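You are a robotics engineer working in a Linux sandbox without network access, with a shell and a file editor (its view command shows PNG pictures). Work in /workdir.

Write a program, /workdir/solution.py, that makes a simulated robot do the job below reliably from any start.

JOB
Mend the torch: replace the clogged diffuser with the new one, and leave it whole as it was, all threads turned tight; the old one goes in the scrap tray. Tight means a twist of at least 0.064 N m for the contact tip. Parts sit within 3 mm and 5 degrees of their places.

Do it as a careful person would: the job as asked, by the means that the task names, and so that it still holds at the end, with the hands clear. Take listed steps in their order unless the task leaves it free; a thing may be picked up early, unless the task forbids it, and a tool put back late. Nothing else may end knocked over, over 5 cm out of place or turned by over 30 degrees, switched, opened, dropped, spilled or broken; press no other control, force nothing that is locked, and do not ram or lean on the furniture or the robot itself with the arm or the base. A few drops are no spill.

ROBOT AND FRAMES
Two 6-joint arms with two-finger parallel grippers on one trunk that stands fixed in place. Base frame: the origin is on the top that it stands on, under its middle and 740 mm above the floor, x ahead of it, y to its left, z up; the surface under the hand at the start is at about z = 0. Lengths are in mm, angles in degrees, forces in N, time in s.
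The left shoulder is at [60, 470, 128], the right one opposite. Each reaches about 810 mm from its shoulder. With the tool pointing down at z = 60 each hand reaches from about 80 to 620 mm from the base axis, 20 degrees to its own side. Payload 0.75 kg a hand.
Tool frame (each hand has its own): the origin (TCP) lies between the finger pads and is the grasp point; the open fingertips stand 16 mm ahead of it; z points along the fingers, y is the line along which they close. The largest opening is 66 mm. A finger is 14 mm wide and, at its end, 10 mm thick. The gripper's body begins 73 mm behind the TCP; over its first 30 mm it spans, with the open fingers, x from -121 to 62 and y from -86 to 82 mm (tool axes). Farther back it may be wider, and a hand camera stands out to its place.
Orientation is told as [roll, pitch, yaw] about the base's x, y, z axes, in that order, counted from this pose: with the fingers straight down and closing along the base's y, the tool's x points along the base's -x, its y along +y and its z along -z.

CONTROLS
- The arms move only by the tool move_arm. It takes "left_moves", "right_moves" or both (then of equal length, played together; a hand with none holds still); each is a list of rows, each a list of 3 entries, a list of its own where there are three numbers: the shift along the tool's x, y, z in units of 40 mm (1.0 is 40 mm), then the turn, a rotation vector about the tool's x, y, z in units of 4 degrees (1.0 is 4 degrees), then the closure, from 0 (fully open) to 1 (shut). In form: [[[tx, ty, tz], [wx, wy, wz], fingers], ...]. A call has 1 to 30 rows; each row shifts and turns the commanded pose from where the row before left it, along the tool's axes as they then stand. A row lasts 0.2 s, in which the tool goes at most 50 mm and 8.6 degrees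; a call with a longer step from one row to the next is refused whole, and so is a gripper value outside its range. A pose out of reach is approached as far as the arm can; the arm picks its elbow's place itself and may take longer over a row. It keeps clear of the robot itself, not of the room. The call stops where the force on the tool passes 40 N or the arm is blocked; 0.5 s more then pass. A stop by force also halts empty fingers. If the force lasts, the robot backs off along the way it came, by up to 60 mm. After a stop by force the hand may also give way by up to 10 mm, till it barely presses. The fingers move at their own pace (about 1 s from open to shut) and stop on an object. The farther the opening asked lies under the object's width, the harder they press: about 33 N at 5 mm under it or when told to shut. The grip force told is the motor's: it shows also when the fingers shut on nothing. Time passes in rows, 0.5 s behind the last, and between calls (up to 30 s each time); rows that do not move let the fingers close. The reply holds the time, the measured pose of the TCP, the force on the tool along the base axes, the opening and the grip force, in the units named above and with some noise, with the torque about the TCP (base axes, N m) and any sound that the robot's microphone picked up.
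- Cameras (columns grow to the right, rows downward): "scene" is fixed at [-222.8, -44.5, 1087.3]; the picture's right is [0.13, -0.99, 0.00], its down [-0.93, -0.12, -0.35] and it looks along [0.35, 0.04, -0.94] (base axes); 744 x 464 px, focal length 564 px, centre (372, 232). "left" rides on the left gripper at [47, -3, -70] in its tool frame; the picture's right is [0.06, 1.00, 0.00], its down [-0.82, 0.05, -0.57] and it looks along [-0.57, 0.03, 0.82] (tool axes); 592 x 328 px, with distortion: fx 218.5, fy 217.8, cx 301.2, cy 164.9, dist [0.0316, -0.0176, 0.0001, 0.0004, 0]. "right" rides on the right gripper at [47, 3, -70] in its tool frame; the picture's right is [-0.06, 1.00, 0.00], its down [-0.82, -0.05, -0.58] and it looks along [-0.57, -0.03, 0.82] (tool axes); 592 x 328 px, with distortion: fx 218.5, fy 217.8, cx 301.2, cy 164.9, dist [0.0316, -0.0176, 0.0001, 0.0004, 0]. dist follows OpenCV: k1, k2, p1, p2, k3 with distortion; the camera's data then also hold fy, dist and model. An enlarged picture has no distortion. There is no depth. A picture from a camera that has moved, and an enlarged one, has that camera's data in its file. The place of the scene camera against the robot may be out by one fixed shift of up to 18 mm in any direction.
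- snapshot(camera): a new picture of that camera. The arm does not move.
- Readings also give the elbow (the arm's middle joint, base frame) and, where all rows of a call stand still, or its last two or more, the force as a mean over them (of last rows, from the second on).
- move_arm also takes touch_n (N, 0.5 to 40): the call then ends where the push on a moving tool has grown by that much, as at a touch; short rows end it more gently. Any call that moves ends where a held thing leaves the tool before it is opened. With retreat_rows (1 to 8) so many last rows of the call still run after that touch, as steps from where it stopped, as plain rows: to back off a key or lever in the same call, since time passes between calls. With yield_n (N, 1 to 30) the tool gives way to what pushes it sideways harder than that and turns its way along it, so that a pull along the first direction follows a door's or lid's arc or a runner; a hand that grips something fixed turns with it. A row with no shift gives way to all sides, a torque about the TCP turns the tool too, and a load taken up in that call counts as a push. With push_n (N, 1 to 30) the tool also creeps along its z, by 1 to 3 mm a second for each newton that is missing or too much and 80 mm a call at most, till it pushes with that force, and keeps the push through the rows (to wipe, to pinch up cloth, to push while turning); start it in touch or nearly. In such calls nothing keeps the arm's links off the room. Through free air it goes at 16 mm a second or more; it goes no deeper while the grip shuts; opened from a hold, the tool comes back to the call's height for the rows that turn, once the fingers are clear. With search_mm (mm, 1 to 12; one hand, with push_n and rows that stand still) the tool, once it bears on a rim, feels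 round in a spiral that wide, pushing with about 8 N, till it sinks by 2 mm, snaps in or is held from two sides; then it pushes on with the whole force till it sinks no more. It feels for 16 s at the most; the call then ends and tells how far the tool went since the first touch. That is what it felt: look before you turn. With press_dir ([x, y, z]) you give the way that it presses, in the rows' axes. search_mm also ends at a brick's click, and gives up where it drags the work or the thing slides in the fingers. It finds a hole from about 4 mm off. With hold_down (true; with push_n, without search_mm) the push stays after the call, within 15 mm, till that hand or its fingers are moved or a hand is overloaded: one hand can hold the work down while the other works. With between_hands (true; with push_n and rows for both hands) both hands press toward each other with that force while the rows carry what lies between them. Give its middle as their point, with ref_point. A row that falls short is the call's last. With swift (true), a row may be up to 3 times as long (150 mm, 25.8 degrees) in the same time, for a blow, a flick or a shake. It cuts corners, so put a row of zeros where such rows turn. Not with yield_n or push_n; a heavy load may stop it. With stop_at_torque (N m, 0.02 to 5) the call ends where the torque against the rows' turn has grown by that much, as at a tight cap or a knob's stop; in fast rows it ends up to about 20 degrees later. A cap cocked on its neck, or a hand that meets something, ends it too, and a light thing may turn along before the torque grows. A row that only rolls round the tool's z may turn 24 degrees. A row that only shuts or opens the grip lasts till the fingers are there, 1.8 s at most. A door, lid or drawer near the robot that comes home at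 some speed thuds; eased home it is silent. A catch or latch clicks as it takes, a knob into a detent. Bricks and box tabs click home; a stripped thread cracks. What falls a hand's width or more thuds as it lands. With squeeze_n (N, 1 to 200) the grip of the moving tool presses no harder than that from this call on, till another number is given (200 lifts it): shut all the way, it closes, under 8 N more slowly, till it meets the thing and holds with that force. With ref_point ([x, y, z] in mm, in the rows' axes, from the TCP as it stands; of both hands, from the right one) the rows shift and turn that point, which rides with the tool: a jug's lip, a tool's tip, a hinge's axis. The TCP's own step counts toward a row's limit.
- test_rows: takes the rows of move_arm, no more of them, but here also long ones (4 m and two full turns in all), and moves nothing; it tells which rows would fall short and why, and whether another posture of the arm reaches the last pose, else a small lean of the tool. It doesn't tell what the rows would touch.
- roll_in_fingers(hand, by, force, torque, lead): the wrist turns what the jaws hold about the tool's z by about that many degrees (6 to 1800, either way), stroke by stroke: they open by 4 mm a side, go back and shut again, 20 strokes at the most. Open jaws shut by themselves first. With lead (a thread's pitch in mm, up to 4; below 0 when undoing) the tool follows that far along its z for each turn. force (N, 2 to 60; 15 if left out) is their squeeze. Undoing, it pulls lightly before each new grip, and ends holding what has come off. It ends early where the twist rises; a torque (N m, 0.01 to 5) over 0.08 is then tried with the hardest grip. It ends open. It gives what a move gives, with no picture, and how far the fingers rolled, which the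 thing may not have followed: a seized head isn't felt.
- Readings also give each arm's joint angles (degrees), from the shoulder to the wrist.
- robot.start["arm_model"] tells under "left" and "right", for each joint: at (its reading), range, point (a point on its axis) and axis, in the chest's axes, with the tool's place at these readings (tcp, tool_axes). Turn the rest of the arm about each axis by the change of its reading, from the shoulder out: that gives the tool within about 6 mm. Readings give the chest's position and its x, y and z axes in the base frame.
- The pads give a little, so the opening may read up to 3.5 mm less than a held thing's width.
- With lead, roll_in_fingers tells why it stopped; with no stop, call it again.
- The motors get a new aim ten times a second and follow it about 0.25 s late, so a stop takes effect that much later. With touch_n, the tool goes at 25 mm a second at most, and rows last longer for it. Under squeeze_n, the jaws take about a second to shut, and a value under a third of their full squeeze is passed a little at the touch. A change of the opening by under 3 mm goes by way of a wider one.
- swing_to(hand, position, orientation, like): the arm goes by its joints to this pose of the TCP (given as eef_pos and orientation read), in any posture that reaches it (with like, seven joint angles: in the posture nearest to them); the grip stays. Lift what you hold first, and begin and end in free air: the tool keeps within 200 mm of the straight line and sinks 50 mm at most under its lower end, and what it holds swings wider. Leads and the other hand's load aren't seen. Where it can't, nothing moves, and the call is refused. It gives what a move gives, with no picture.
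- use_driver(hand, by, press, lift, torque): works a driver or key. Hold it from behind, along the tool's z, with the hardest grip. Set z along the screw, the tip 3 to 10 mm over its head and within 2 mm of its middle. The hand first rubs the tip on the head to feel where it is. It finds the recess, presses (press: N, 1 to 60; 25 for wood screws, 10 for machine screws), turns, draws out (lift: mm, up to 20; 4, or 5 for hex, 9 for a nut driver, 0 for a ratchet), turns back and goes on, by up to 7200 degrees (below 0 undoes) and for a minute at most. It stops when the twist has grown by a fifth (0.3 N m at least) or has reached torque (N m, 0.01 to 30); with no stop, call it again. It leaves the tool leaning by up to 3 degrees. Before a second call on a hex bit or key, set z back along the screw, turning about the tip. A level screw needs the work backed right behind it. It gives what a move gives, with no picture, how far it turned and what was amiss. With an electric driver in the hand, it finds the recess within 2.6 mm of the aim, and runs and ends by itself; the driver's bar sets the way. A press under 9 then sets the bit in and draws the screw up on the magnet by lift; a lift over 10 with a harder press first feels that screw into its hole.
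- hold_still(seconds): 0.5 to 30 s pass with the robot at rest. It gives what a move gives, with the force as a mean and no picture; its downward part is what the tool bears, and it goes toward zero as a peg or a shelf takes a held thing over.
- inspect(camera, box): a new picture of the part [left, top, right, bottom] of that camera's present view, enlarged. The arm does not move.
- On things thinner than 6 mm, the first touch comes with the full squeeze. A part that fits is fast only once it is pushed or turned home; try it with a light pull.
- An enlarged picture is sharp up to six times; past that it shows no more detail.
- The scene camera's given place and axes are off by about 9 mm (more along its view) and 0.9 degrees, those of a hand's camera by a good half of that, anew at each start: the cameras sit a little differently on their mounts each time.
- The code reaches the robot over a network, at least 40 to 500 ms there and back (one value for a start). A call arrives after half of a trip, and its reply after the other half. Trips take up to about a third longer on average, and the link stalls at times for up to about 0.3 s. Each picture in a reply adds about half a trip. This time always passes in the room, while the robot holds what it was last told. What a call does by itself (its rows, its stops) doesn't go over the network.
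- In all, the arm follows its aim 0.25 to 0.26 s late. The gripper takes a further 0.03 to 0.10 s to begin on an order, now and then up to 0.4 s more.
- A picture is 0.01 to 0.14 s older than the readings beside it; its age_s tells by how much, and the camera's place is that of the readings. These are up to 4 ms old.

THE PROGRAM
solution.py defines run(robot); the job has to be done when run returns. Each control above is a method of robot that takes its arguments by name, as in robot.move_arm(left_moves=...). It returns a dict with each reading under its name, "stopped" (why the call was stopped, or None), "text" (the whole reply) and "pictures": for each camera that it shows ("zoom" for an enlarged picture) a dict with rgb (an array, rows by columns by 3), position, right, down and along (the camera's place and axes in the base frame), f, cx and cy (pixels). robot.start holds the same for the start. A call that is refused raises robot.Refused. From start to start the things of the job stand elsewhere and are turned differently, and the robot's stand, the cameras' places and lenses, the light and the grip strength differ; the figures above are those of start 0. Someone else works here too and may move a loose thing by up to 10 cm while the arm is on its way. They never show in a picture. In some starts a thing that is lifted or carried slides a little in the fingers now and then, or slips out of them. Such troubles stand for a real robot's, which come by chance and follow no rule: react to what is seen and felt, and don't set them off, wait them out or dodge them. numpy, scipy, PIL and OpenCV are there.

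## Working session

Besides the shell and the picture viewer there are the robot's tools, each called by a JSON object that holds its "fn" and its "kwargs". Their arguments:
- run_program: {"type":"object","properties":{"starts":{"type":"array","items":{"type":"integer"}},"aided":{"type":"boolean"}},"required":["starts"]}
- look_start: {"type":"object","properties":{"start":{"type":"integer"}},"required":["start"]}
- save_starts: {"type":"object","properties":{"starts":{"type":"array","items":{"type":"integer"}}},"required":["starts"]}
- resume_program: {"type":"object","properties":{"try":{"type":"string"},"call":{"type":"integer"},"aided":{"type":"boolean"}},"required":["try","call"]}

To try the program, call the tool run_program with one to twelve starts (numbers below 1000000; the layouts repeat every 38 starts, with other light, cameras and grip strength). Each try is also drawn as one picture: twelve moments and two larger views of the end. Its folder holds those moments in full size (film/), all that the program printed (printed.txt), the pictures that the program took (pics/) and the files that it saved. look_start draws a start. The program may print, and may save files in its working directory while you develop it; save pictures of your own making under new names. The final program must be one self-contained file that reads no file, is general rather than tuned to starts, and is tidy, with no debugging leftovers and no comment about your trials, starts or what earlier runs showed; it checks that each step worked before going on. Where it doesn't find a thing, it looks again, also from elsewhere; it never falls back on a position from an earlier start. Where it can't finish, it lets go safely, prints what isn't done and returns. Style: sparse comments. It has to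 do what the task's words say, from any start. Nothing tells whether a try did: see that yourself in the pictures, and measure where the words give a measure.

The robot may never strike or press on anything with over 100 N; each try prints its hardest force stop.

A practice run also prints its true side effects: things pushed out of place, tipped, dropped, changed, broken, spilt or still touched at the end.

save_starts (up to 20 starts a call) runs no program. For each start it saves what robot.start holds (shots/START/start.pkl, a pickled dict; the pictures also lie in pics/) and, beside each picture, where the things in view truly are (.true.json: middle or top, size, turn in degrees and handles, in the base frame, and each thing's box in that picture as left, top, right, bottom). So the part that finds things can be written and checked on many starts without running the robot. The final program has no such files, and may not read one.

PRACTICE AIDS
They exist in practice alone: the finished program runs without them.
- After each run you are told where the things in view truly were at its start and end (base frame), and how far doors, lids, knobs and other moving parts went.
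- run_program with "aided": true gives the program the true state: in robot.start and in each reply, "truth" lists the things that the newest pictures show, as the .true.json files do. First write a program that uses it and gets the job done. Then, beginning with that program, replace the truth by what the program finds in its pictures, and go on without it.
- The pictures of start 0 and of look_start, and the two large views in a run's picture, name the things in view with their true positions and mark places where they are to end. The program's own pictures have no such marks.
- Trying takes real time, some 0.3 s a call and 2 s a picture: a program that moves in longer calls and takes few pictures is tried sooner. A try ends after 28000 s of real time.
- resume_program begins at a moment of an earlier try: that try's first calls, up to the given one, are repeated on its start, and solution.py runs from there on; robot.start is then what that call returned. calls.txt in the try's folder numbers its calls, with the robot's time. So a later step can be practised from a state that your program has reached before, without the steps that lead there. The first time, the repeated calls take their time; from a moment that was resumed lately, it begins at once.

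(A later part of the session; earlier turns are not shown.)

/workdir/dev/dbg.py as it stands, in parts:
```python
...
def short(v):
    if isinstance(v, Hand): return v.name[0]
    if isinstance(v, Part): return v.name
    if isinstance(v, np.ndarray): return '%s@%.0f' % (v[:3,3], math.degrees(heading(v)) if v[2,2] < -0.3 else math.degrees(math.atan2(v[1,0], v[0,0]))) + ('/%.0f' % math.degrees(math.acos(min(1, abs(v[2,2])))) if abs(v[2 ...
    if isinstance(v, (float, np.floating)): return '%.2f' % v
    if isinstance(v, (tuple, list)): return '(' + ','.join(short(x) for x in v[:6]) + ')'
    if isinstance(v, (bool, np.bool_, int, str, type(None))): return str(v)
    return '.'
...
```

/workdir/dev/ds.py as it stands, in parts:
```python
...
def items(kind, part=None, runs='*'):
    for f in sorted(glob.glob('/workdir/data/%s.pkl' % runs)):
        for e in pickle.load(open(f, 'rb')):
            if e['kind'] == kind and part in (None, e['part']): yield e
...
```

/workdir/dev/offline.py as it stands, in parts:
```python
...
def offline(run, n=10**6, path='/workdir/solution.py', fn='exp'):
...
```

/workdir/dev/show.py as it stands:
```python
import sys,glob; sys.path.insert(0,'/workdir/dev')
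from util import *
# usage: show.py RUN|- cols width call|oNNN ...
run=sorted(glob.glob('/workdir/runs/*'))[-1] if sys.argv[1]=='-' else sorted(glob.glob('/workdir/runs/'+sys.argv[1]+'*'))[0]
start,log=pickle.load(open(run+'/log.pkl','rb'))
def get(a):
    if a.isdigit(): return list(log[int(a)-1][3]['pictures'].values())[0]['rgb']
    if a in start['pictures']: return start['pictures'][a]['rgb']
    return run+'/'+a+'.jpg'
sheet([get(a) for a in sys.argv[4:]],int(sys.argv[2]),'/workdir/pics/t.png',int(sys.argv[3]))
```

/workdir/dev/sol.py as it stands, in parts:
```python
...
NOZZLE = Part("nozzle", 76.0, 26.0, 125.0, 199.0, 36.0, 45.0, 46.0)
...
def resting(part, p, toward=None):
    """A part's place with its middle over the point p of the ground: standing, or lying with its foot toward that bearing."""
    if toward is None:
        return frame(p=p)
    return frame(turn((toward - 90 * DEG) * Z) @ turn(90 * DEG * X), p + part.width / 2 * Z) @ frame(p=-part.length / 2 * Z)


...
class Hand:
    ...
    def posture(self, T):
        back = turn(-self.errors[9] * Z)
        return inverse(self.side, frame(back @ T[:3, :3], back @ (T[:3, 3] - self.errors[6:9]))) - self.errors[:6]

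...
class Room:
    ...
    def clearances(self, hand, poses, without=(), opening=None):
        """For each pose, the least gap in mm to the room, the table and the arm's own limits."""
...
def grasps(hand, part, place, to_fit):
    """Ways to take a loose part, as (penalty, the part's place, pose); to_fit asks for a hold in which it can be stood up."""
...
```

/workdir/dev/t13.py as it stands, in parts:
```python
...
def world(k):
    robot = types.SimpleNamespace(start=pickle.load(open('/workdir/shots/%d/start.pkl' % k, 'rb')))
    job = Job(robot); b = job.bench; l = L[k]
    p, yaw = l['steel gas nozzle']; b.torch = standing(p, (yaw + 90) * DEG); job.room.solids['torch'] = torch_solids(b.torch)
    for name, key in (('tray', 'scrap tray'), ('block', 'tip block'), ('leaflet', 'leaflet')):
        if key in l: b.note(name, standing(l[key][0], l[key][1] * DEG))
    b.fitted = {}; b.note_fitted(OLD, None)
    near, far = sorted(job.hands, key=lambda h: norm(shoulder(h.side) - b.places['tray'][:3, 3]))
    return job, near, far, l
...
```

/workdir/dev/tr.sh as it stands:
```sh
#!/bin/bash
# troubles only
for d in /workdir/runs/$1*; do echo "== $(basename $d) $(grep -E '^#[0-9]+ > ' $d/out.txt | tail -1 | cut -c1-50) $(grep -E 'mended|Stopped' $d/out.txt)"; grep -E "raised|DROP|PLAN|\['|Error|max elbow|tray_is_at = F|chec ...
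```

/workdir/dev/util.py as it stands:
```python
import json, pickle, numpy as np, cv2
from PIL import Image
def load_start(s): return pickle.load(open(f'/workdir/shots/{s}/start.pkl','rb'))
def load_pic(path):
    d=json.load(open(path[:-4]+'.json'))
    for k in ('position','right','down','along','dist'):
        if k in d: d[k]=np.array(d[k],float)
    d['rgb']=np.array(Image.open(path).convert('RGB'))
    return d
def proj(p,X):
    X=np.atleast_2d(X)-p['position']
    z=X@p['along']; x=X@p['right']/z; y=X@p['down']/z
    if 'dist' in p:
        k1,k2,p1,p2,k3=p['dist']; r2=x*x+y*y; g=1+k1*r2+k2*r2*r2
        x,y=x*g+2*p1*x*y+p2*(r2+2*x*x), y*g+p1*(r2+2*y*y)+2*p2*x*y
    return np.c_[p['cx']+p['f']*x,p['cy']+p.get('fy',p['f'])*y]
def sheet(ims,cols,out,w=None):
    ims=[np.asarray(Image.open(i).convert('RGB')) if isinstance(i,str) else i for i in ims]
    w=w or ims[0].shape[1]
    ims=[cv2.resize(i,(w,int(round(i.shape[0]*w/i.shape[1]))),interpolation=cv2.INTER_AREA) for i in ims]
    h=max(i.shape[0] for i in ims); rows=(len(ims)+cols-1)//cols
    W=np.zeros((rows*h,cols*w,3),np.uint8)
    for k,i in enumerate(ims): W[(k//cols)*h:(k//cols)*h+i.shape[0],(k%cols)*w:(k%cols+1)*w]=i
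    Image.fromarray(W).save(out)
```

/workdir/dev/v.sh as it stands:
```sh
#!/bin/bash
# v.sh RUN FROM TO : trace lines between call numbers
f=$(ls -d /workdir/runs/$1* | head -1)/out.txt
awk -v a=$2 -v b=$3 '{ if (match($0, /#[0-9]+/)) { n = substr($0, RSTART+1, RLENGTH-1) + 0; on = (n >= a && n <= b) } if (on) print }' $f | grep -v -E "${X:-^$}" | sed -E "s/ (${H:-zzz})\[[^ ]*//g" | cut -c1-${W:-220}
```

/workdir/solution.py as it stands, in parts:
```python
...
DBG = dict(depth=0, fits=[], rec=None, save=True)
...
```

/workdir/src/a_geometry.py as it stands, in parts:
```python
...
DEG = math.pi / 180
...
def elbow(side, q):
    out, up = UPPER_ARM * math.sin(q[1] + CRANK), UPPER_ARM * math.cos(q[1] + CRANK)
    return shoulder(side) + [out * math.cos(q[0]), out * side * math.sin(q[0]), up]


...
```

```bash
cd /workdir; N=9 W=150 dev/tr.sh 030 | grep -v "max elbow"
```

```text
== 030_start0 #531 > let_go() t=683 Stopped because the left hand lost sight of the torch. Not done: nozzle on, hands clear.
PLAN 0 nozzle 1 1
#43 DROP l [191.8 103.1 277.7] yaw -74 tilt [-0.1 -0.1] sup -1.0 tz 0.01 w 25.0 foot [191.6 103.  240.5]
#44 ['heard: thud']
#45 take_off_nozzle raised Lost('the nozzle was lost')
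#488 insert raised Failed('the left hand lost sight of the torch')
#488 slip_on raised Failed('the left hand lost sight of the torch')
#495 insert raised Failed('the left hand lost sight of the torch')
#495 slip_on raised Failed('the left hand lost sight of the torch')
#502 insert raised Failed('the left hand lost sight of the torch')
== 030_start1 #475 > slip_on(l,nozzle,18.00) t=755 The torch is mended.
PLAN 1 contact tip 1 1
#175 DROP l [240.8 176.9 256. ] yaw -17 tilt [0.3 0.4] sup -1.1 tz -0.01 w 11.3 foot [240.5 177.5 225.3]
#176 ['heard: thud']
#177 take_out_tip raised Lost('the contact tip was lost')
#335 pick raised Lost('the contact tip was lost')
#335 screw_in_tip raised Lost('the contact tip was lost')
#391 ['left hand out of reach, approached as far as the arm can: row 7 (row 7: joint 6 at its end (1 is at the should']
== 030_start10 #571 > let_go() t=711 Stopped because there is no room to pick up the nozzle. Not done: nozzle on, hands clear.
PLAN 10 nozzle 1 2
#44 DROP r [ -16.  -167.1  239.2] yaw 82 tilt [-0.3 -0.3] sup -0.9 tz -0.04 w 25.4 foot [ -16.1 -167.1  203.5]
#45 ['heard: thud']
#46 take_off_nozzle raised Lost('the nozzle was lost')
#565 slip_on raised Failed('there is no room to pick up the nozzle')
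#566 slip_on raised Failed('there is no room to pick up the nozzle')
#567 slip_on raised Failed('there is no room to pick up the nozzle')
#568 slip_on raised Failed('there is no room to pick up the nozzle')
#569 slip_on raised Failed('there is no room to pick up the nozzle')
== 030_start11 #393 > slip_on(r,nozzle,18.00) t=634 The torch is mended.
PLAN 11 clogged diffuser 1 lift
#191 DROP l [103.2 -39.5 189.8] yaw -85 tilt [-0.  -0.7] sup -3.7 tz 0.00 w 16.7 foot [103.3 -40.4 169.8]
#193 scrap_old raised Lost('the clogged diffuser was lost')
== 030_start14 #528 > slip_on(r,nozzle,18.00) t=836 The torch is mended.
PLAN 14 contact tip 1 lift
#245 DROP r [ 77.2 -63.  257.4] yaw 50 tilt [-0.1  0.5] sup 0.4 tz 0.02 w 11.6 foot [ 77.4 -62.6 229.1]
#246 ['heard: thud']
#247 take_out_tip raised Lost('the contact tip was lost')
#364 check_grip = 4.83 |  m0.73/102 grip [-17.2  -0.2  25.5] [45.5  0.7]
== 030_start16 #335 > slip_on(r,nozzle,18.00) t=522 The torch is mended.
PLAN 16 nozzle 2 lift
#353 DROP r [ -79.2 -202.2   52.6] yaw 107 tilt [ 0.6 -0.6] sup -4.6 tz -0.04 w 25.1 foot [ -78.6 -203.3   18.1]
#356 check_grip = 22.53 |  m0.95/103 grip [ 1.  -0.3 55.2] [0.8 0.1]
== 030_start18 #326 > let_go() t=413 Stopped because there is no room to pick up the new diffuser. Not done: new diffuser on, contact tip in and tight, nozzle on, hands clear.
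PLAN 18 new diffuser 1 high
#301 DROP l [126.  -38.9 209.7] yaw -68 tilt [0.1 0.4] sup 3.9 tz -0.02 w 16.8 foot [125.5 -36.4 188. ]
#302 ['heard: thud']
#303 insert raised Lost('the new diffuser was lost')
#303 slip_on raised Lost('the new diffuser was lost')
#321 slip_on raised Failed('there is no room to pick up the new diffuser')
#322 slip_on raised Failed('there is no room to pick up the new diffuser')
#323 slip_on raised Failed('there is no room to pick up the new diffuser')
#324 slip_on raised Failed('there is no room to pick up the new diffuser')
== 030_start2 #258 > let_go() t=490 Stopped because there is no room to pick up the clogged diffuser. Not done: clogged diffuser into the tray, new diffuser on, contact tip in and tight, nozzle on, hands clear.
PLAN 2 clogged diffuser 1 1
#167 DROP r [ 146.  -106.8  181. ] yaw 58 tilt [0.7 0.7] sup -0.2 tz -0.01 w 16.6 foot [ 146.1 -106.8  158.6]
#168 ['heard: thud']
#169 scrap_old raised Lost('the clogged diffuser was lost')
#195 pick raised Lost('the clogged diffuser was lost')
#195 scrap_old raised Lost('the clogged diffuser was lost')
#215 pick raised Lost('the clogged diffuser was lost')
#215 scrap_old raised Lost('the clogged diffuser was lost')
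#242 pick raised Lost('the clogged diffuser was lost')
== 030_start3 #443 > slip_on(l,nozzle,18.00) t=596 The torch is mended.
PLAN 3 new diffuser 1 1
#167 check_grip = 5.25 |  m1.00/77 grip [ 0.4  0.2 29.4] [ 1.2 -0.7]
#234 DROP r [120.  -64.6 220.2] yaw 43 tilt [7.9 7.9] sup -1.3 tz -0.01 w 16.7 foot [120.5 -64.  199.6]
#235 ['heard: thud']
#236 insert raised Lost('the new diffuser was lost')
#236 slip_on raised Lost('the new diffuser was lost')
== 030_start37 #445 > slip_on(r,nozzle,18.00) t=589 The torch is mended.
PLAN 37 nozzle 1 lift
#43 DROP r [112.  -42.5 193.7] yaw 83 tilt [-0.  -1.4] sup -3.7 tz 0.07 w 25.5 foot [111.9 -43.6 158.5]
#46 check_grip = 27.85 |  m0.87/105 grip [-0.8  0.3 57.5] [ 2.6 -0.5]
#263 check_grip = 5.91 |  m0.97/69 grip [-1.4  0.1 26.7] [ 1.8 -0.2]
== 030_start5 #394 > slip_on(r,nozzle,18.00) t=538 The torch is mended.
PLAN 5 nozzle 2 1
#377 DROP r [ 164.6 -129.4  189.6] yaw 71 tilt [-0.6  0.1] sup -1.8 tz -0.01 w 25.6 foot [ 164.1 -129.8  155.9]
#378 ['heard: thud']
#379 insert raised Lost('the nozzle was lost')
#379 slip_on raised Lost('the nozzle was lost')
== 030_start7 #1810 > let_go() t=2370 Stopped because the contact tip is nowhere to be seen. Not done: contact tip in and tight, nozzle on, hands clear.
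PLAN 7 contact tip 1 back
#255 DROP r [ 188.8 -155.3  200.6] yaw 94 tilt [-0.5 -0.5] sup -2.1 tz 0.00 w 11.0 foot [ 188.7 -155.4  172.7]
#256 ['heard: thud']
#257 insert raised Lost('the contact tip was lost')
#257 screw_in_tip raised Lost('the contact tip was lost')
#514 search raised Failed('the contact tip is nowhere to be seen')
#773 search raised Failed('the contact tip is nowhere to be seen')
#1033 search raised Failed('the contact tip is nowhere to be seen')
#1293 search raised Failed('the contact tip is nowhere to be seen')
```

```bash
cd /workdir; X='route' H='new|con|clo' W=200 dev/v.sh 030_start0 45 80;  X='zz' H='new|con|clo' W=230 dev/v.sh 030_start0 440 496; python3 dev/show.py 030_start0 2 600 485 486 487 488
```

```text
#45 take_off_nozzle raised Lost('the nozzle was lost')
#45 > search(l,nozzle,[240.4 216.6 294.1]) t=99
  #45 note(nozzle,None) = None |  
  #49 > find(l,nozzle,[240.4 216.6 294.1]) t=109
    #50 strays = ([310.5 591.   38. ],[371.7 145.2  38. ],[204.6 114.1  38. ],[741.6 454.7  38. ],[155.6 419.2  38. ],[608.8 258.1  38. ]) |  
    #51 spot = None | l [174.1 227.7 229.1] yaw -10 tilt [0.7 0.6] sup 0.4 tz 0.01 w 65.3 m0.65/107 ste[236,101,13]/90
    #52 spot = None | l [174.1 227.7 229.1] yaw -10 tilt [0.7 0.6] sup 0.4 tz 0.01 w 65.3 m0.32/98 ste[236,101,13]/90
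    #53 spot = None | l [174.1 227.7 229.1] yaw -10 tilt [0.7 0.6] sup 0.4 tz 0.01 w 65.3 m0.32/41 ste[236,101,13]/90
    #54 spot = None | l [174.1 227.7 229.1] yaw -10 tilt [0.7 0.6] sup 0.4 tz 0.01 w 65.3 m0.62/130 ste[236,101,13]/90
    #55 spot = None | l [174.1 227.7 229.1] yaw -10 tilt [0.7 0.6] sup 0.4 tz 0.01 w 65.3 m0.24/92 ste[236,101,13]/90
    #56 spot = None | l [174.1 227.7 229.1] yaw -10 tilt [0.7 0.6] sup 0.4 tz 0.01 w 65.3 m0.47/109 ste[236,101,13]/90
  #59 > find(l,nozzle,[240.4 216.6 294.1]) t=120
    #60 strays = ([340.1 128.9  38. ],[-25.4 283.9  38. ],[607.8 146.5  38. ],[234.2 119.2  38. ],[436.4 184.1  38. ],[ 188.5 -324.3   38. ]) |  
    #61 spot = [196.1 102.3  13. ]@91/90 | l [252.1 284.1 230.2] yaw -100 tilt [-0.7  0.2] sup 0.3 tz -0.03 w 65.3 m0.78/109 ste[236,101,13]/90
    #62 spot = None | l [252.1 284.1 230.2] yaw -100 tilt [-0.7  0.2] sup 0.3 tz -0.03 w 65.3 m0.67/97 ste[236,101,13]/90
    #63 spot = None | l [252.1 284.1 230.2] yaw -100 tilt [-0.7  0.2] sup 0.3 tz -0.03 w 65.3 m0.60/20 ste[236,101,13]/90
    #64 spot = None | l [252.1 284.1 230.2] yaw -100 tilt [-0.7  0.2] sup 0.3 tz -0.03 w 65.3 m0.52/132 ste[236,101,13]/90
    #65 spot = None | l [252.1 284.1 230.2] yaw -100 tilt [-0.7  0.2] sup 0.3 tz -0.03 w 65.3 m0.51/97 ste[236,101,13]/90
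    #66 spot = None | l [252.1 284.1 230.2] yaw -100 tilt [-0.7  0.2] sup 0.3 tz -0.03 w 65.3 m0.30/69 ste[236,101,13]/90
    #69 spot = [197.3 103.4  13. ]@91/90 | l [212.9 152.5 169.3] yaw -65 tilt [0.9 0.5] sup -0.5 tz -0.05 w 65.3 m0.85/97 ste[236,101,13]/90
    #69 note(nozzle,[197.3 103.4  13. ]@91/90) = None |  
#69 > take_off_nozzle(l) t=129
#69 > take_out_tip(l) t=129
  #69 > unscrew(l) t=129
    #69 heading_at_torch = (-2.44,60.11) |  
    #73 sight = True | l [144.6 -11.2 225.4] yaw -140 tilt [-0.3  1. ] sup 1.6 tz -0.01 w 24.2 m0.94/288 ste[236,101,13]/90
    #440 lower = -1.84 | l [233.7 103.8  15.1] yaw -180 tilt [ 0.1 -0.2] sup 5.4 tz -0.02 w 45.6 
    #441 grip = None | l [233.7 104.1  15.2] yaw -179 tilt [-0.  -0.1] sup 8.7 tz -0.02 w 25.2 foot [196.5 103.7  13. ] 
    #443 check_grip = 0.46 |  m0.91/117 ste[235,107,44]/91 grip [-37.2  -0.    2.2] [57.3  0.1]
    #443 grasp = (([243.8 182.2  13. ]@-174/90,[239.1 229.3  17. ]@96/30),23.38) |  
  #443 free_spot = ([240. 220.   0.],-1.47) |  
  #443 route = ([232.4 109.1  86.3]@-179,[240.  219.2 150.3]@-84,[240.  219.2  60.3]@-84) |  
  #447 check_grip = 0.33 |  m0.87/117 ste[240,218,64]/90 grip [-37.3  -0.    2.3] [57.3  0.1]
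  #447 > let_down(l,[240. 220.   0.],-1.47) t=581
    #457 lower = 0.24 | l [240.  219.9  15.3] yaw -83 tilt [-0.1  0.2] sup -0.2 tz 0.02 w 25.3 foot [244.3 182.8  12.9] 
    #460 spot = [245.7 183.   13. ]@-173/90 | l [238.6 223.7  92.6] yaw -84 tilt [-0.7  1.6] sup -3.7 tz 0.03 w 46.3 m0.88/130 ste[242,219,13]/90
  #460 grasp = (([245.7 183.   13. ]@-173/90,[240.2 229.9  17. ]@97/30),23.38) |  
    #461 route = ([267.  244.  117.8]@-59/20,[236.4 262.2  73.3]@97/30) |  
    #465 spot = [246.2 184.7  13. ]@-174/90 | l [236.2 261.2  75.9] yaw 96 tilt [  2.7 -29.1] sup 0.1 tz -0.15 w 46.3 m0.92/130 ste[242,219,13]/90
    #468 spot = [246.1 184.8  13. ]@-174/90 | l [240.2 247.4  47.7] yaw 97 tilt [  3.7 -28.8] sup 2.2 tz 0.11 w 46.3 m0.86/84 ste[242,219,13]/90
    #472 spot = [246.1 184.8  13. ]@-174/90 | l [240.2 234.3  20.6] yaw 96 tilt [  3.  -28.3] sup -0.1 tz 0.03 w 46.3 m0.91/74 ste[242,219,13]/90
    #477 lower = 0.56 | l [241.9 231.8  17.3] yaw 97 tilt [  3.1 -28.5] sup 1.2 tz 0.06 w 46.6 
    #478 grip = None | l [241.7 230.4  17.8] yaw 97 tilt [  3.2 -28.8] sup 1.5 tz -0.01 w 24.8 foot [247.  184.9  13. ] 
    #480 check_grip = 0.64 |  m0.90/70 ste[238,242,46]/89 grip [37.2  0.2 27.3] [-49.3  -0.1]
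  #481 check_grip = 0.02 |  m0.90/70 ste[238,242,47]/89 grip [37.2  0.2 27.3] [-49.3  -0.1]
  #481 heading_at_torch = (-1.92,8.20) |  
  #481 > insert(l,125.00,-1.92,18.00) t=624
    #481 route = ([145.2  -3.  290. ]@-80/10,[145.2  -3.  285.9]@-110/59) |  
    #485 sight = False | l [144.6  -5.9 279.4] yaw -110 tilt [-16.5 -46.1] sup -2.0 tz -0.12 w 24.8 foot [143.8  -9.8 233.5] m0.00/0 ste[144,-13,270]/2
    #486 sight = False | l [144.6  -5.9 279.4] yaw -110 tilt [-16.5 -46.1] sup -2.0 tz -0.12 w 24.8 foot [143.8  -9.8 233.5] m0.00/0 ste[144,-13,270]/2
    #487 sight = False | l [144.6  -5.9 279.4] yaw -110 tilt [-16.5 -46.1] sup -2.0 tz -0.12 w 24.8 foot [143.8  -9.8 233.5] m0.52/33 ste[144,-13,270]/2
    #488 sight = False | l [144.6  -5.9 279.4] yaw -110 tilt [-16.5 -46.1] sup -2.0 tz -0.12 w 24.8 foot [143.8  -9.8 233.5] 
  #488 insert raised Failed('the left hand lost sight of the torch')
#488 slip_on raised Failed('the left hand lost sight of the torch')
  #490 check_grip = 1.24 |  m0.90/70 ste[167,48,309]/1 grip [37.4  0.4 27.9] [-49.5  -0.2]
  #490 heading_at_torch = (-0.87,8.20) |  
  #490 > insert(l,125.00,-0.87,18.00) t=646
    #490 route = ([140.3  -3.5 286.4]@-50/60) |  
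    #492 sight = False | l [138.9   1.7 289.9] yaw -50 tilt [ 32.  -37.8] sup -1.7 tz -0.13 w 24.8 foot [142.4  -2.1 243.5] m0.00/0 ste[143,-4,282]/0
    #493 sight = False | l [138.9   1.7 289.9] yaw -50 tilt [ 32.  -37.8] sup -1.7 tz -0.13 w 24.8 foot [142.4  -2.1 243.5] m0.00/0 ste[143,-4,282]/0
    #494 sight = False | l [138.9   1.7 289.9] yaw -50 tilt [ 32.  -37.8] sup -1.7 tz -0.13 w 24.8 foot [142.4  -2.1 243.5] m0.00/0 ste[143,-4,282]/0
    #495 sight = False | l [138.9   1.7 289.9] yaw -50 tilt [ 32.  -37.8] sup -1.7 tz -0.13 w 24.8 foot [142.4  -2.1 243.5] 
  #495 insert raised Failed('the left hand lost sight of the torch')
#495 slip_on raised Failed('the left hand lost sight of the torch')
```

```bash
cd /workdir; X='route' H='new|con|clo' W=170 dev/v.sh 030_start10 46 76 | grep -v "spot = None";  X='zz' H='new|con|clo' W=200 dev/v.sh 030_start10 545 566; echo; X='route' H='ste|con|clo' W=170 dev/v.sh 030_start18 303 322| grep -v "spot = None"; echo;  X='route' H='ste|con|new' W=170 dev/v.sh 030_start2 169 253| grep -v "spot = None.*229\.\|spot = None.*23[0-9]\.\|note"
```

```text
#46 take_off_nozzle raised Lost('the nozzle was lost')
#46 > search(r,nozzle,[ -62.2 -202.6  154. ]) t=104
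  #46 note(nozzle,None) = None |  
  #50 > find(r,nozzle,[ -62.2 -202.6  154. ]) t=113
    #51 strays = ([-106.8  407.9   38. ],[  30.7 -188.3   38. ],[  78.  -370.2   38. ],[244.6 190.4  38. ],[262.6 256.6  38. ],[366.7 436.2  38. ]) |  
    #53 spot = [   8.6 -174.8   13. ]@82/90 | r [ -86.5 -264.   234.7] yaw 70 tilt [1.  1.5] sup 0.4 tz 0.00 w 66.1 m0.80/79 ste[50,-177,13]/90
    #61 spot = [  12.1 -169.7   13. ]@82/90 | r [  85.5 -210.3  173.9] yaw 138 tilt [-0.7 -1.1] sup 0.6 tz 0.03 w 66.1 m0.86/131 ste[50,-177,13]/90
    #61 note(nozzle,[  12.1 -169.7   13. ]@82/90) = None |  
#61 > take_off_nozzle(r) t=126
#61 > take_out_tip(r) t=126
  #61 > unscrew(r) t=126
    #61 heading_at_torch = (0.54,2.61) |  
    #61 heading_at_torch = (-0.16,22.78) |  
    #66 sight = True | r [ 50.1  14.7 225.1] yaw -9 tilt [ 0.6 -1.1] sup 0.7 tz 0.01 w 23.6 m0.80/380 ste[50,-177,13]/90
    #559 ['stopped in row 3 (right hand): the torque grew by the amount asked; the commanded pose is now the measured one']
    #563 tighten = True | r [ 51.8  10.7 187.8] yaw 45 tilt [-0.1 -0.2] sup 0.3 tz 0.30 w 11.7 
  #565 grasp = (([  12.1 -169.7   13. ]@82/90,[  60.6 -176.6   17. ]@172/45),-1.15) |  
  #565 grasp = (([  12.1 -169.7   13. ]@82/90,[  48.7 -174.9   17. ]@-8/15),-29.68) |  
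  #565 grasp = (([  12.1 -169.7   13. ]@82/90,[  49.7 -175.1   17. ]@-8),-19.22) |  
  #566 grasp = (([  12.1 -169.7   13. ]@82/90,[  60.6 -176.6   17. ]@172/45),-1.15) |  
  #566 grasp = (([  12.1 -169.7   13. ]@82/90,[  48.7 -174.9   17. ]@-8/15),-29.68) |  
  #566 grasp = (([  12.1 -169.7   13. ]@82/90,[  49.7 -175.1   17. ]@-8),-19.22) |  

  #303 insert raised Lost('the new diffuser was lost')
#303 slip_on raised Lost('the new diffuser was lost')
#303 > search(l,new diffuser,[ 55.2 -43.  206.2]) t=391
  #303 note(new diffuser,None) = None |  
  #305 > seen_on_torch(l,new diffuser) t=395
    #305 heading_at_torch = (-1.41,29.26) |  
      #307 sight = True | l [ 53.3 -40.3 235.3] yaw -80 tilt [-0.1  0.5] sup 2.2 tz 0.00 w 66.1 m0.89/357 new[121,-21,9]/90
    #308 height_over_seat = None |  m0.27/99 new[121,-21,9]/90
  #311 > find(l,new diffuser,[ 55.2 -43.  206.2]) t=401
    #312 strays = ([120.8 -19.   10. ],[33.6 60.3 10. ],[ 159.7 -431.3   10. ],[ 216.5 -638.1   10. ],[  60.4 -186.1   10. ],[ 87.8 -25.4  10. ]) |  
    #313 spot = [119.4  -7.    9. ]@5/90 | l [ 56.2  26.3 233.2] yaw -90 tilt [-0.5 -0.2] sup 1.2 tz 0.02 w 66.1 m0.92/75 new[121,-21,9]/90
    #321 spot = [119.1  -7.    9. ]@5/90 | l [113.6  35.5 174.3] yaw -83 tilt [-0.1 -0.3] sup 0.3 tz -0.01 w 66.1 m0.93/75 new[121,-21,9]/90
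    #321 note(new diffuser,[119.1  -7.    9. ]@5/90) = None |  
#321 > slip_on(l,new diffuser,5.00) t=405
  #321 grasp = (([121.  -28.9   9. ]@-175/90,[119.5 -11.3  17. ]@95/30),-16.93) |  
  #321 grasp = (([119.1  -7.    9. ]@5/90,[120.  -17.9  17. ]@-85),-12.53) |  
#321 slip_on raised Failed('there is no room to pick up the new diffuser')
#322 > slip_on(l,new diffuser,5.00) t=408
  #322 grasp = (([121.  -28.9   9. ]@-175/90,[119.5 -11.3  17. ]@95/30),-16.93) |  
  #322 grasp = (([119.1  -7.    9. ]@5/90,[120.  -17.9  17. ]@-85),-12.53) |  
#322 slip_on raised Failed('there is no room to pick up the new diffuser')

#169 scrap_old raised Lost('the clogged diffuser was lost')
#169 > search(r,clogged diffuser,[ 146.3 -234.3  135.2]) t=335
  #175 > find(r,clogged diffuser,[ 146.3 -234.3  135.2]) t=354
    #176 strays = ([ 147.5 -102.7   10. ],[ 146.2 -221.2   10. ],[19. 61. 10.],[ -41.7 -223.2   10. ],[  21.1 -366.5   10. ],[ 279.7 -601.7   10. ]) |  
    #179 spot = [124.5 -93.9   9. ]@75/90 | r [ 209.9 -202.8  230.9] yaw -155 tilt [-0.1 -1.7] sup -0.3 tz -0.01 w 65.7 m0.72/101 clo[131,-106,9]/90
    #186 spot = [125.9 -98.2   9. ]@74/90 | r [ 127.5 -146.   172.1] yaw 79 tilt [ 1.5 -0.5] sup 1.6 tz -0.02 w 65.7 m0.86/94 clo[131,-106,9]/90
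#186 > scrap_old(r) t=370
  #186 grasp = (([ 147.  -104.2    9. ]@-106/90,[ 138.5 -101.8   17. ]@164/15),4.58) |  
  #186 > pick(r,clogged diffuser,[ 147.  -104.2    9. ]@-106/90,[ 138.5 -101.8   17. ]@164/15) t=370
    #189 spot = [ 147.8 -103.4    9. ]@-106/90 | r [ 153.3 -109.4   77.2] yaw 164 tilt [-14.    2.4] sup -0.5 tz 0.00 w 38.1 m0.90/73 clo[131,-106,9]/90
    #192 spot = [ 148.3 -103.8    9. ]@-106/90 | r [ 148.2 -102.2   49.3] yaw 164 tilt [-14.4   4.3] sup 2.1 tz 0.12 w 38.1 m0.89/72 clo[131,-106,9]/90
    #195 spot = None | r [ 140.9 -102.3   23.7] yaw 164 tilt [-14.3   3.9] sup 2.1 tz 0.07 w 38.1 m0.86/70 clo[131,-106,9]/90
  #195 pick raised Lost('the clogged diffuser was lost')
#195 scrap_old raised Lost('the clogged diffuser was lost')
#195 > search(r,clogged diffuser,[ 140.9 -102.3   23.7]) t=385
  #199 > find(r,clogged diffuser,[ 140.9 -102.3   23.7]) t=398
    #200 strays = ([ 143.1 -100.8   10. ],[ 169. -198.   10.],[313.1 604.3  10. ],[-40.1 420.3  10. ],[46.2 37.3 10. ],[199.4 598.9  10. ]) |  
    #201 spot = [125.5 -98.4   9. ]@75/90 | r [ 127.4 -166.1  233.2] yaw 78 tilt [ 2.1 -1.6] sup -1.7 tz 0.04 w 65.9 m0.90/101 clo[131,-106,9]/90
    #209 spot = [126.2 -97.7   9. ]@75/90 | r [ 125.3 -152.3  178.4] yaw 78 tilt [0.7 1.4] sup 1.6 tz 0.02 w 65.9 m0.83/94 clo[131,-106,9]/90
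#209 > scrap_old(r) t=407
  #209 grasp = (([126.2 -97.7   9. ]@75/90,[ 138.9 -101.3   17. ]@165/15),3.98) |  
  #209 grasp = (([126.2 -97.7   9. ]@75/90,[ 138.9 -101.3   17. ]@165/15),3.98) |  
  #209 > pick(r,clogged diffuser,[126.2 -97.7   9. ]@75/90,[ 138.9 -101.3   17. ]@165/15) t=407
    #212 spot = [127.  -97.5   9. ]@74/90 | r [ 155.5 -108.5   77.2] yaw 165 tilt [-14.2   2.4] sup -1.2 tz -0.02 w 38.1 m0.81/101 clo[131,-106,9]/90
    #215 spot = None | r [ 148.5 -102.7   47.5] yaw 164 tilt [-14.1   4.1] sup 1.4 tz 0.10 w 38.1 m0.74/101 clo[131,-106,9]/90
  #215 pick raised Lost('the clogged diffuser was lost')
#215 scrap_old raised Lost('the clogged diffuser was lost')
#215 > search(r,clogged diffuser,[ 148.5 -102.7   47.5]) t=419
  #219 > find(r,clogged diffuser,[ 148.5 -102.7   47.5]) t=432
    #220 strays = ([ 144.8 -100.4   10. ],[ 167.5 -197.5   10. ],[297.5 607.3  10. ],[-39.1 421.9  10. ],[ 148.4 -152.7   10. ],[160.7 446.2  10. ]) |  
    #221 spot = [125.5 -97.8   9. ]@75/90 | r [ 134.4 -166.9  233.4] yaw 77 tilt [ 2.1 -1.5] sup -2.9 tz 0.03 w 65.8 m0.86/101 clo[131,-106,9]/90
    #229 spot = [126.3 -97.6   9. ]@74/90 | r [ 127.4 -151.9  178.2] yaw 78 tilt [0.4 1.1] sup 1.7 tz -0.01 w 65.8 m0.90/101 clo[131,-106,9]/90
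#229 > scrap_old(r) t=441
  #229 grasp = (([ 147.5 -103.6    9. ]@-106/90,[ 139.  -101.2   17. ]@164/15),4.25) |  
  #229 > pick(r,clogged diffuser,[ 147.5 -103.6    9. ]@-106/90,[ 139.  -101.2   17. ]@164/15) t=441
    #232 spot = [ 147.9 -103.4    9. ]@-106/90 | r [ 153.5 -108.8   77.3] yaw 165 tilt [-14.1   2.2] sup 0.4 tz 0.05 w 38.0 m0.90/73 clo[131,-106,9]/90
    #235 spot = [ 148.5 -103.6    9. ]@-106/90 | r [ 147.9 -101.6   49. ] yaw 164 tilt [-14.3   4.2] sup 3.3 tz 0.07 w 38.0 m0.86/72 clo[131,-106,9]/90
    #242 spot = None | r [ 141.  -101.9   21.3] yaw 164 tilt [-14.2   3.9] sup -0.7 tz 0.04 w 38.0 m0.86/70 clo[131,-106,9]/90
  #242 pick raised Lost('the clogged diffuser was lost')
#242 scrap_old raised Lost('the clogged diffuser was lost')
#242 > search(r,clogged diffuser,[ 141.  -101.9   21.3]) t=461
  #246 > find(r,clogged diffuser,[ 141.  -101.9   21.3]) t=474
    #247 strays = ([ 142.2 -101.    10. ],[ 168.7 -198.3   10. ],[253.6 602.5  10. ],[-39.6 421.3  10. ],[ 147.9 -151.7   10. ],[-44.7 -79.1  10. ]) |  
    #248 spot = [125.4 -98.5   9. ]@75/90 | r [ 127.8 -165.   232.5] yaw 78 tilt [ 2.1 -1.8] sup -2.6 tz -0.01 w 66.2 m0.89/101 clo[131,-106,9]/90
```

```bash
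cd /workdir; grep "note(leaf\|note(tray\|note(block" runs/030_start10/out.txt; cd dev; cat > t14.py <<'E'
from t13 import *
def why(job, hand, T, opening):
    keep = job.room.solids; out = {}
    job.room.solids = {}; out['limits/table'] = job.room.clearances(hand, [T], ('other arm',), opening)[0]
    for k, v in keep.items():
        job.room.solids = {k: v}; c = job.room.clearances(hand, [T], ('other arm',), opening)[0]
        if c < out['limits/table'] - .1: out[getattr(k, 'name', k)] = c
    job.room.solids = keep; q = hand.posture(T)
    print(short(T), {k: round(v) for k, v in out.items()}, np.degrees(q).round(), elbow(hand.side, q).round())
if __name__ == '__main__':
    job, near, far, l = world(10); print(l)
    place = resting(NOZZLE, np.array([50., -175, 0]), 172 * DEG)
    for fit in (True, False):
        for pen, pl, T in grasps(far, NOZZLE, place, fit): why(job, far, T, 46)
E
python3 t14.py
```

```text
  #31 note(tray,[ 30.2 272.9   0. ]@91) = None |  
  #31 note(block,[ 30.4 141.9   0. ]@90) = None |  
  #31 note(leaflet,[-239.8   78.2    0. ]@81) = None |  Traceback (most recent call last):
  File "/workdir/dev/t14.py", line 11, in <module>
    job, near, far, l = world(10); print(l)
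                        ~~~~~^^^^
  File "/workdir/dev/t13.py", line 7, in world
    job = Job(robot); b = job.bench; l = L[k]
  File "/workdir/dev/sol.py", line 1357, in __init__
    self.thread_taken, self.troubles = False, (Failed, robot.Refused)
                                                       ^^^^^^^^^^^^^
AttributeError: 'types.SimpleNamespace' object has no attribute 'Refused'
```

```bash
cd /workdir/dev; sed -i 's/types.SimpleNamespace(start=/types.SimpleNamespace(Refused=KeyError, start=/' t13.py; python3 t14.py
```

```text
{'new diffuser': ([206.0, 150.0, 11.0], -100.0), 'steel gas nozzle': ([55.0, 10.0, 163.0], 90.0), 'scrap tray': ([35.0, 270.0, 15.0], 90.0), 'tip block': ([35.0, 140.0, 8.0], 90.0), 'leaflet': ([-234.0, 78.0, 133.0], 81.0), 'contact tip': ([55.0, 10.0, 179.0], 90.0)}
[  60.9 -176.5   17. ]@172/45 {'limits/table': 23} [  63.   15.  130.   48.   64. -142.] [ 121. -351.  403.]
[  60.  -176.4   17. ]@172/38 {'limits/table': 27} [  66.   11.  131.   44.   59. -136.] [ 107. -363.  411.]
[  59.2 -176.3   17. ]@-8/30 {'limits/table': 23} [ 71.   8. 131.  37.  54.  53.] [  93. -375.  417.]
[  50. -175.   17.]@172 {'limits/table': 26} [ 92.   4. 130.   0.  46. -80.] [  57. -392.  424.]
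[  50. -175.   17.]@-8 {'limits/table': 26} [ 92.   4. 130.   0.  46. 100.] [  57. -392.  424.]
[  51.1 -175.1   17. ]@172/15 {'limits/table': 26} [  82.    4.  131.   21.   47. -105.] [  72. -391.  423.]
[  48.9 -174.9   17. ]@-8/15 {'limits/table': 26} [102.   7. 128. -18.  52. 121.] [  41. -378.  419.]
```

```bash
cd /workdir/dev; cat offline.py; grep -n "note(" ../runs/030_start10/out.txt | tail -12 | cut -c1-150
```

```text
import sys, os, glob, types
def offline(run, n=10**6, path='/workdir/solution.py', fn='exp'):
    d = sorted(glob.glob('/workdir/runs/' + run + '*'))[0]
    m = types.ModuleType('m'); sys.modules['m'] = m; exec(compile(open(path).read(), path, 'exec'), m.__dict__)
    m.REPLAY = (os.path.basename(d), n)
    class End(BaseException): pass
    class Fake:
        start = None
        class Refused(Exception): pass
        def __getattr__(s, k): raise End()
    os.makedirs('/workdir/tmp', exist_ok=True); os.chdir('/workdir/tmp')
    r = m.Rec(Fake())
    try: getattr(m, fn)(r)
    except End: print('(log ended)')
    return m, r
if __name__ == '__main__': offline(sys.argv[1], int(sys.argv[2]) if len(sys.argv) > 2 else 10**6)
15:  #31 note(tray,[ 30.2 272.9   0. ]@91) = None |  
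16:  #31 note(block,[ 30.4 141.9   0. ]@90) = None |  
17:  #31 note(leaflet,[-239.8   78.2    0. ]@81) = None |  
18:  #31 note(new diffuser,[201.7 150.6   0. ]@0) = None |  
33:  #46 note(nozzle,None) = None |  
45:    #61 note(nozzle,[  12.1 -169.7   13. ]@82/90) = None |  
94:    #286 note(clogged diffuser,[ 30.4 251.8   4. ]@0) = None |  
96:    #289 note(clogged diffuser,[ 29.8 251.2   4. ]@0) = None |  
105:    #299 note(new diffuser,None) = None |  
```

```bash
cd /workdir/dev; cat > t15.py <<'E'
import offline, io, contextlib, numpy as np
with contextlib.redirect_stdout(io.StringIO()):
    m, r = offline.offline('030_start10', 565, '/workdir/runs/030_start10/solution.py')
job = m.DBG['job']; hand = job.hands[1]; print(list(getattr(k, 'name', k) for k in job.room.solids), hand.held)
import t14
for pen, pl, T in m.grasps(hand, m.NOZZLE, job.bench.places[m.NOZZLE], False): t14.why(job, hand, T, 46)
E
time python3 t15.py
```

```text
['mast', 'bases', 'torch', 'post', 'tray', 'block', 'leaflet', 'nozzle', 'clogged diffuser'] NoneTraceback (most recent call last):
  File "/workdir/dev/t15.py", line 5, in <module>
    import t14
  File "/workdir/dev/t14.py", line 1, in <module>
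    from t13 import *
  File "/workdir/dev/t13.py", line 4, in <module>
    L = pickle.load(open('layouts.pkl', 'rb')); rng = np.random.default_rng(0)
                    ~~~~^^^^^^^^^^^^^^^^^^^^^
FileNotFoundError: [Errno 2] No such file or directory: 'layouts.pkl'

real	0m48.723s
user	0m33.850s
sys	0m13.491s
```

```bash
cd /workdir/dev; sed -i "s#open('layouts.pkl'#open('/workdir/dev/layouts.pkl'#" t13.py; time python3 t15.py
```

```text
['mast', 'bases', 'torch', 'post', 'tray', 'block', 'leaflet', 'nozzle', 'clogged diffuser'] None
[  49.7 -175.1   17. ]@172 {'limits/table': 26, 'torch': -21, 'nozzle': 8} [ 93.   4. 129.  -3.  46. -78.] [  55. -387.  422.]
[  49.7 -175.1   17. ]@-8 {'limits/table': 26, 'torch': -19, 'nozzle': 8} [ 93.   4. 129.  -3.  46. 102.] [  55. -387.  422.]
[  50.8 -175.2   17. ]@172/15 {'limits/table': 26, 'torch': -18, 'nozzle': 8} [  83.    5.  131.   18.   46. -103.] [  70. -387.  422.]
[  48.7 -174.9   17. ]@-8/15 {'limits/table': 26, 'torch': -20, 'nozzle': 8} [103.   8. 127. -21.  53. 123.] [  38. -373.  417.]
real	0m38.834s
user	0m31.771s
sys	0m7.062s
```

```bash
cd /workdir; X='route' H='ste|new|clo' W=190 dev/v.sh 030_start7 257 282 | cut -c1-200; python3 dev/show.py 030_start7 3 400 $(grep -m2 -A1 "strays" runs/030_start7/out.txt | grep -oE "#[0-9]+" | tr -d '#' | head -6)
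```

```text
  #257 insert raised Lost('the contact tip was lost')
#257 screw_in_tip raised Lost('the contact tip was lost')
#257 > search(r,contact tip,[114.2 -42.2 263.3]) t=443
  #257 note(contact tip,None) = None |  
  #259 > seen_on_torch(r,contact tip) t=448
    #259 heading_at_torch = (1.45,72.73) |  
      #261 sight = True | r [114.  -43.1 229.7] yaw 83 tilt [ 0.6 -0.3] sup 1.3 tz 0.03 w 66.0 m0.97/294 con[182,-150,20]/0
    #262 height_over_seat = None |  m0.09/46 con[182,-150,20]/0
  #264 > find(r,contact tip,[114.2 -42.2 263.3]) t=457
    #265 strays = ([ 193.6 -152.7   10. ],[68.1 83.2 10. ],[ 31.6 224.4  10. ],[100.4  23.8  10. ],[250.3 561.4  10. ],[116.7 209.1  10. ]) |  
    #266 spot = None | r [ 104.8 -111.1  233.8] yaw 83 tilt [0.4 0.3] sup -0.0 tz 0.03 w 66.0 m0.51/123 con[182,-150,20]/0
    #267 spot = None | r [ 104.8 -111.1  233.8] yaw 83 tilt [0.4 0.3] sup -0.0 tz 0.03 w 66.0 m0.49/123 con[182,-150,20]/0
    #268 spot = None | r [ 104.8 -111.1  233.8] yaw 83 tilt [0.4 0.3] sup -0.0 tz 0.03 w 66.0 m0.59/116 con[182,-150,20]/0
    #269 spot = None | r [ 104.8 -111.1  233.8] yaw 83 tilt [0.4 0.3] sup -0.0 tz 0.03 w 66.0 m0.50/116 con[182,-150,20]/0
    #270 spot = None | r [ 104.8 -111.1  233.8] yaw 83 tilt [0.4 0.3] sup -0.0 tz 0.03 w 66.0 m0.45/134 con[182,-150,20]/0
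    #271 spot = None | r [ 104.8 -111.1  233.8] yaw 83 tilt [0.4 0.3] sup -0.0 tz 0.03 w 66.0 m0.48/116 con[182,-150,20]/0
  #273 > find(r,contact tip,[114.2 -42.2 263.3]) t=468
    #274 strays = ([-146.2 -253.4   10. ],[-27.2 -45.8  10. ],[ 66.8 139.8  10. ],[ 26.3 276.5  10. ],[-240.7  542.9   10. ],[-269.   543.8   10. ]) |  
    #275 spot = None | r [ 155.6 -100.6  233.7] yaw 127 tilt [-1.1 -0.5] sup -1.6 tz -0.03 w 66.0 m0.48/121 con[182,-150,20]/0
    #276 spot = None | r [ 155.6 -100.6  233.7] yaw 127 tilt [-1.1 -0.5] sup -1.6 tz -0.03 w 66.0 m0.40/133 con[182,-150,20]/0
    #277 spot = None | r [ 155.6 -100.6  233.7] yaw 127 tilt [-1.1 -0.5] sup -1.6 tz -0.03 w 66.0 m0.56/120 con[182,-150,20]/0
    #278 spot = None | r [ 155.6 -100.6  233.7] yaw 127 tilt [-1.1 -0.5] sup -1.6 tz -0.03 w 66.0 m0.65/48 con[182,-150,20]/0
    #279 spot = None | r [ 155.6 -100.6  233.7] yaw 127 tilt [-1.1 -0.5] sup -1.6 tz -0.03 w 66.0 m0.47/120 con[182,-150,20]/0
    #280 spot = None | r [ 155.6 -100.6  233.7] yaw 127 tilt [-1.1 -0.5] sup -1.6 tz -0.03 w 66.0 m0.31/121 con[182,-150,20]/0
  #282 > find(r,contact tip,[114.2 -42.2 263.3]) t=479
```

```bash
cd /workdir; python3 dev/show.py 030_start7 2 500 265 o266 274 o275
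```

```text
(no output)
```

```bash
cd /workdir; cat dev/ds.py; cat dev/t5.py; ls -la data
```

```text
import sys, glob, pickle
sys.path.insert(0, '/workdir/dev')
import sol
from sol import *
from util import sheet
DBG['save'] = False
PART = {'new': NEW, 'clo': OLD, 'ste': NOZZLE, 'con': TIP}
def items(kind, part=None, runs='*'):
    for f in sorted(glob.glob('/workdir/data/%s.pkl' % runs)):
        for e in pickle.load(open(f, 'rb')):
            if e['kind'] == kind and part in (None, e['part']): yield e
def view_of(e):
    v = View.__new__(View); v.__dict__.update(e['view']); v.img = v.img.astype(np.float32); v.maps = {}; v.covered = v.covered.copy(); return v
class FakeHand(Hand):
    def __init__(s, e):
        s.e = e; s.mount = e['mount']; s.lens = type('L', (), dict(f=e['lensf'])); s.name = 'left'; s.held = PART[e['part']] if e['kind'] == 'grip' else None
    def look(s, *a, **k): return view_of(s.e)
    def pose(s): return s.e['pose']
    def opening(s): return s.e.get('opening', 30)
def crop(v, shape, T, size=420, dots=True, gain=1.5):
    uv = shape.project(v, T)[2]; c = (uv.min(0) + uv.max(0)) / 2; h = (uv.max(0) - uv.min(0)).max() / 2 * 1.25 + 4; k = size / (2 * h)
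    im = cv2.warpAffine(v.img, np.array([[k, 0, size / 2 - k * c[0]], [0, k, size / 2 - k * c[1]]]), (size, size), flags=cv2.INTER_CUBIC)
    im = np.ascontiguousarray((255 * np.clip(im * gain / 255, 0, 1) ** 0.7).astype(np.uint8))
    if dots:
        for u in (uv - c) * k + size / 2: cv2.circle(im, (int(u[0] * 16), int(u[1] * 16)), 20, (255, 255, 0), -1, cv2.LINE_AA, 4)
    return im
def true_grip(e):
    """the part's middle in the tool frame, from the truth"""
    p = e['truth'][0] - e['ttorch'] * [1, 1, 0] + e['torch'][:3, 3]
    return apply(inv(e['pose']), p)
for n in 'sight spot check_grip calibrate lower'.split(): setattr(Hand, n, getattr(Hand, n).__wrapped__)
Bench.height_over_seat = Bench.height_over_seat.__wrapped__
import sys, glob, io, contextlib, pickle, copy
sys.path.insert(0, '/workdir/dev')
import sol027 as sol
from sol027 import *
DBG['save'] = False
KEY = {NEW: 'new', OLD: 'clo', NOZZLE: 'ste', TIP: 'con'}
S = dict(view=None)
def pack(v): return dict(img=v.img.astype(np.uint8), covered=v.covered.copy(), f=v.f, c=v.c, size=v.size, T=v.T)
_look = Hand.look
def look(self, *a, **k): S['view'] = _look(self, *a, **k); return S['view']
Hand.look = look
_take = Hand.take
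def take(self, part, place): _take(self, part, place); self.anchor = self.grip.copy(); self.hold = len(DBG['rec'].log)
Hand.take = take
def tr(part):
    t = DBG['rec'].truth.get(KEY[part]); return t and (np.array(t['centre']), t['tilt'])
def common(h, part): return dict(run=RUN, n=len(DBG['rec'].log), view=pack(S['view']), part=KEY[part], mount=h.mount, pose=h.pose(), truth=tr(part), lensf=h.lens.f, torch=S['job'].bench.torch, ttorch=S['tt'])
_cg = Hand.check_grip
def cg(self):
    before = self.grip.copy(); r = _cg(self)
    out.append(dict(common(self, self.held), kind='grip', anchor=self.anchor, before=before, after=self.grip.copy(), hold=self.hold, opening=self.opening())); return r
Hand.check_grip = cg
_sp = Hand.spot
def sp(self, part, places, slack):
    r = _sp(self, part, places, slack); out.append(dict(common(self, part), kind='spot', places=places, slack=slack, result=r)); return r
Hand.spot = sp
_hs = Bench.height_over_seat
def hs(self, hand, part):
    r = _hs(self, hand, part); out.append(dict(common(hand, part), kind='seat', result=r)); return r
Bench.height_over_seat = hs
class Dummy:
    start = None
    class Refused(Exception): pass
for d in sys.argv[1:]:
    RUN = d.split('/')[-1]; sol.REPLAY = (RUN, 10000); out = []
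    if RUN < '027':
        def jc(self, hand):
            if hand.check_grip() is None and hand.play([], 2) and hand.check_grip() is None: raise Failed('x')
            return 0
        Job.check_grip = jc
    with contextlib.redirect_stdout(io.StringIO()):
        rec = Rec(Dummy); S['job'] = Job(rec)
        S['tt'] = next(np.array(t['centre']) for e in rec.old for t in e[3].get('truth', []) if t['name'][:3] == 'ste')
        try: S['job'].mend()
        except BaseException as e: pass
    pickle.dump(out, open('/workdir/data/%s.pkl' % RUN, 'wb')); print(RUN, len(rec.log), len(rec.old), len(out))
total 456688
drwxr-xr-x  2 agent agent     4096 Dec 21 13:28 .
drwxr-xr-x 11 agent agent     4096 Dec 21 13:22 ..
-rw-r--r--  1 agent agent 20219469 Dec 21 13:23 026_start11.pkl
-rw-r--r--  1 agent agent 20219467 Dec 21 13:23 026_start12.pkl
-rw-r--r--  1 agent agent 20219469 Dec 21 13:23 026_start13.pkl
-rw-r--r--  1 agent agent 20219489 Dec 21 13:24 026_start14.pkl
-rw-r--r--  1 agent agent 20219469 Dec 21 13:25 026_start16.pkl
-rw-r--r--  1 agent agent 20219466 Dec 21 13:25 026_start17.pkl
-rw-r--r--  1 agent agent  4667465 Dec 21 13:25 026_start2.pkl
-rw-r--r--  1 agent agent  8560374 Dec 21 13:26 026_start3.pkl
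-rw-r--r--  1 agent agent 20219464 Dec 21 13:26 026_start4.pkl
-rw-r--r--  1 agent agent  5445159 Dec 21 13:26 026_start6.pkl
-rw-r--r--  1 agent agent 20997162 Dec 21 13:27 026_start7.pkl
-rw-r--r--  1 agent agent  5445159 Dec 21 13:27 026_start9.pkl
-rw-r--r--  1 agent agent 25678479 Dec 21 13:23 027_start18.pkl
-rw-r--r--  1 agent agent 17886229 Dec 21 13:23 027_start19.pkl
-rw-r--r--  1 agent agent 19441620 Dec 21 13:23 027_start20.pkl
-rw-r--r--  1 agent agent 17886230 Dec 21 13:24 027_start21.pkl
-rw-r--r--  1 agent agent 21774692 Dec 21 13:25 027_start22.pkl
-rw-r--r--  1 agent agent 17886242 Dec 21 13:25 027_start23.pkl
-rw-r--r--  1 agent agent 17886229 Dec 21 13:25 027_start24.pkl
-rw-r--r--  1 agent agent 39683970 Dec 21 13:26 027_start25.pkl
-rw-r--r--  1 agent agent 49157016 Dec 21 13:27 027_start26.pkl
-rw-r--r--  1 agent agent 17886240 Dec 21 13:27 027_start27.pkl
-rw-r--r--  1 agent agent 17886232 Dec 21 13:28 027_start29.pkl
-rw-r--r--  1 agent agent 17886231 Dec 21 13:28 027_start9.pkl
```

View /workdir/pics/t.png

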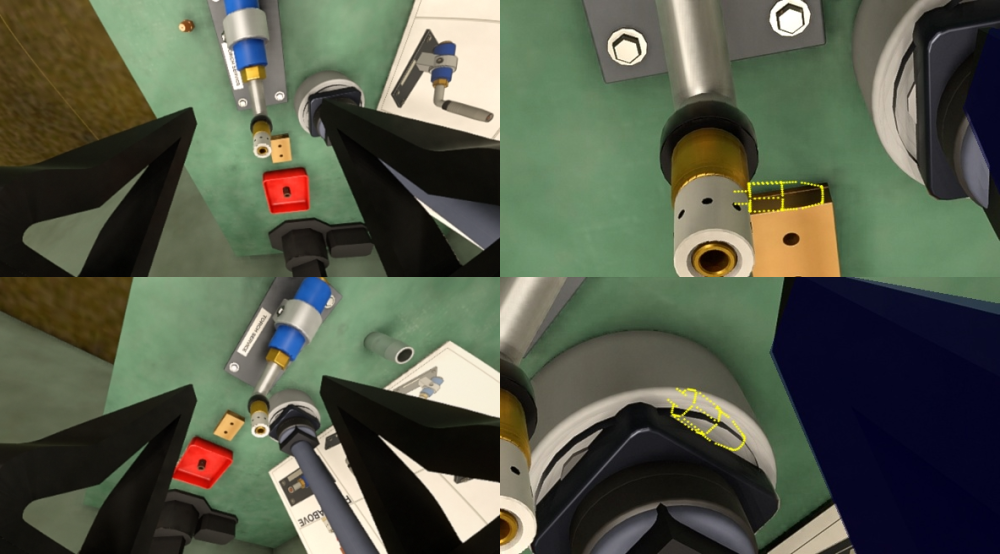

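```bash
cd /workdir; python3 dev/show.py 030_start7 3 420 o267 o268 o269 o270 o271
```

```text
(no output)
```

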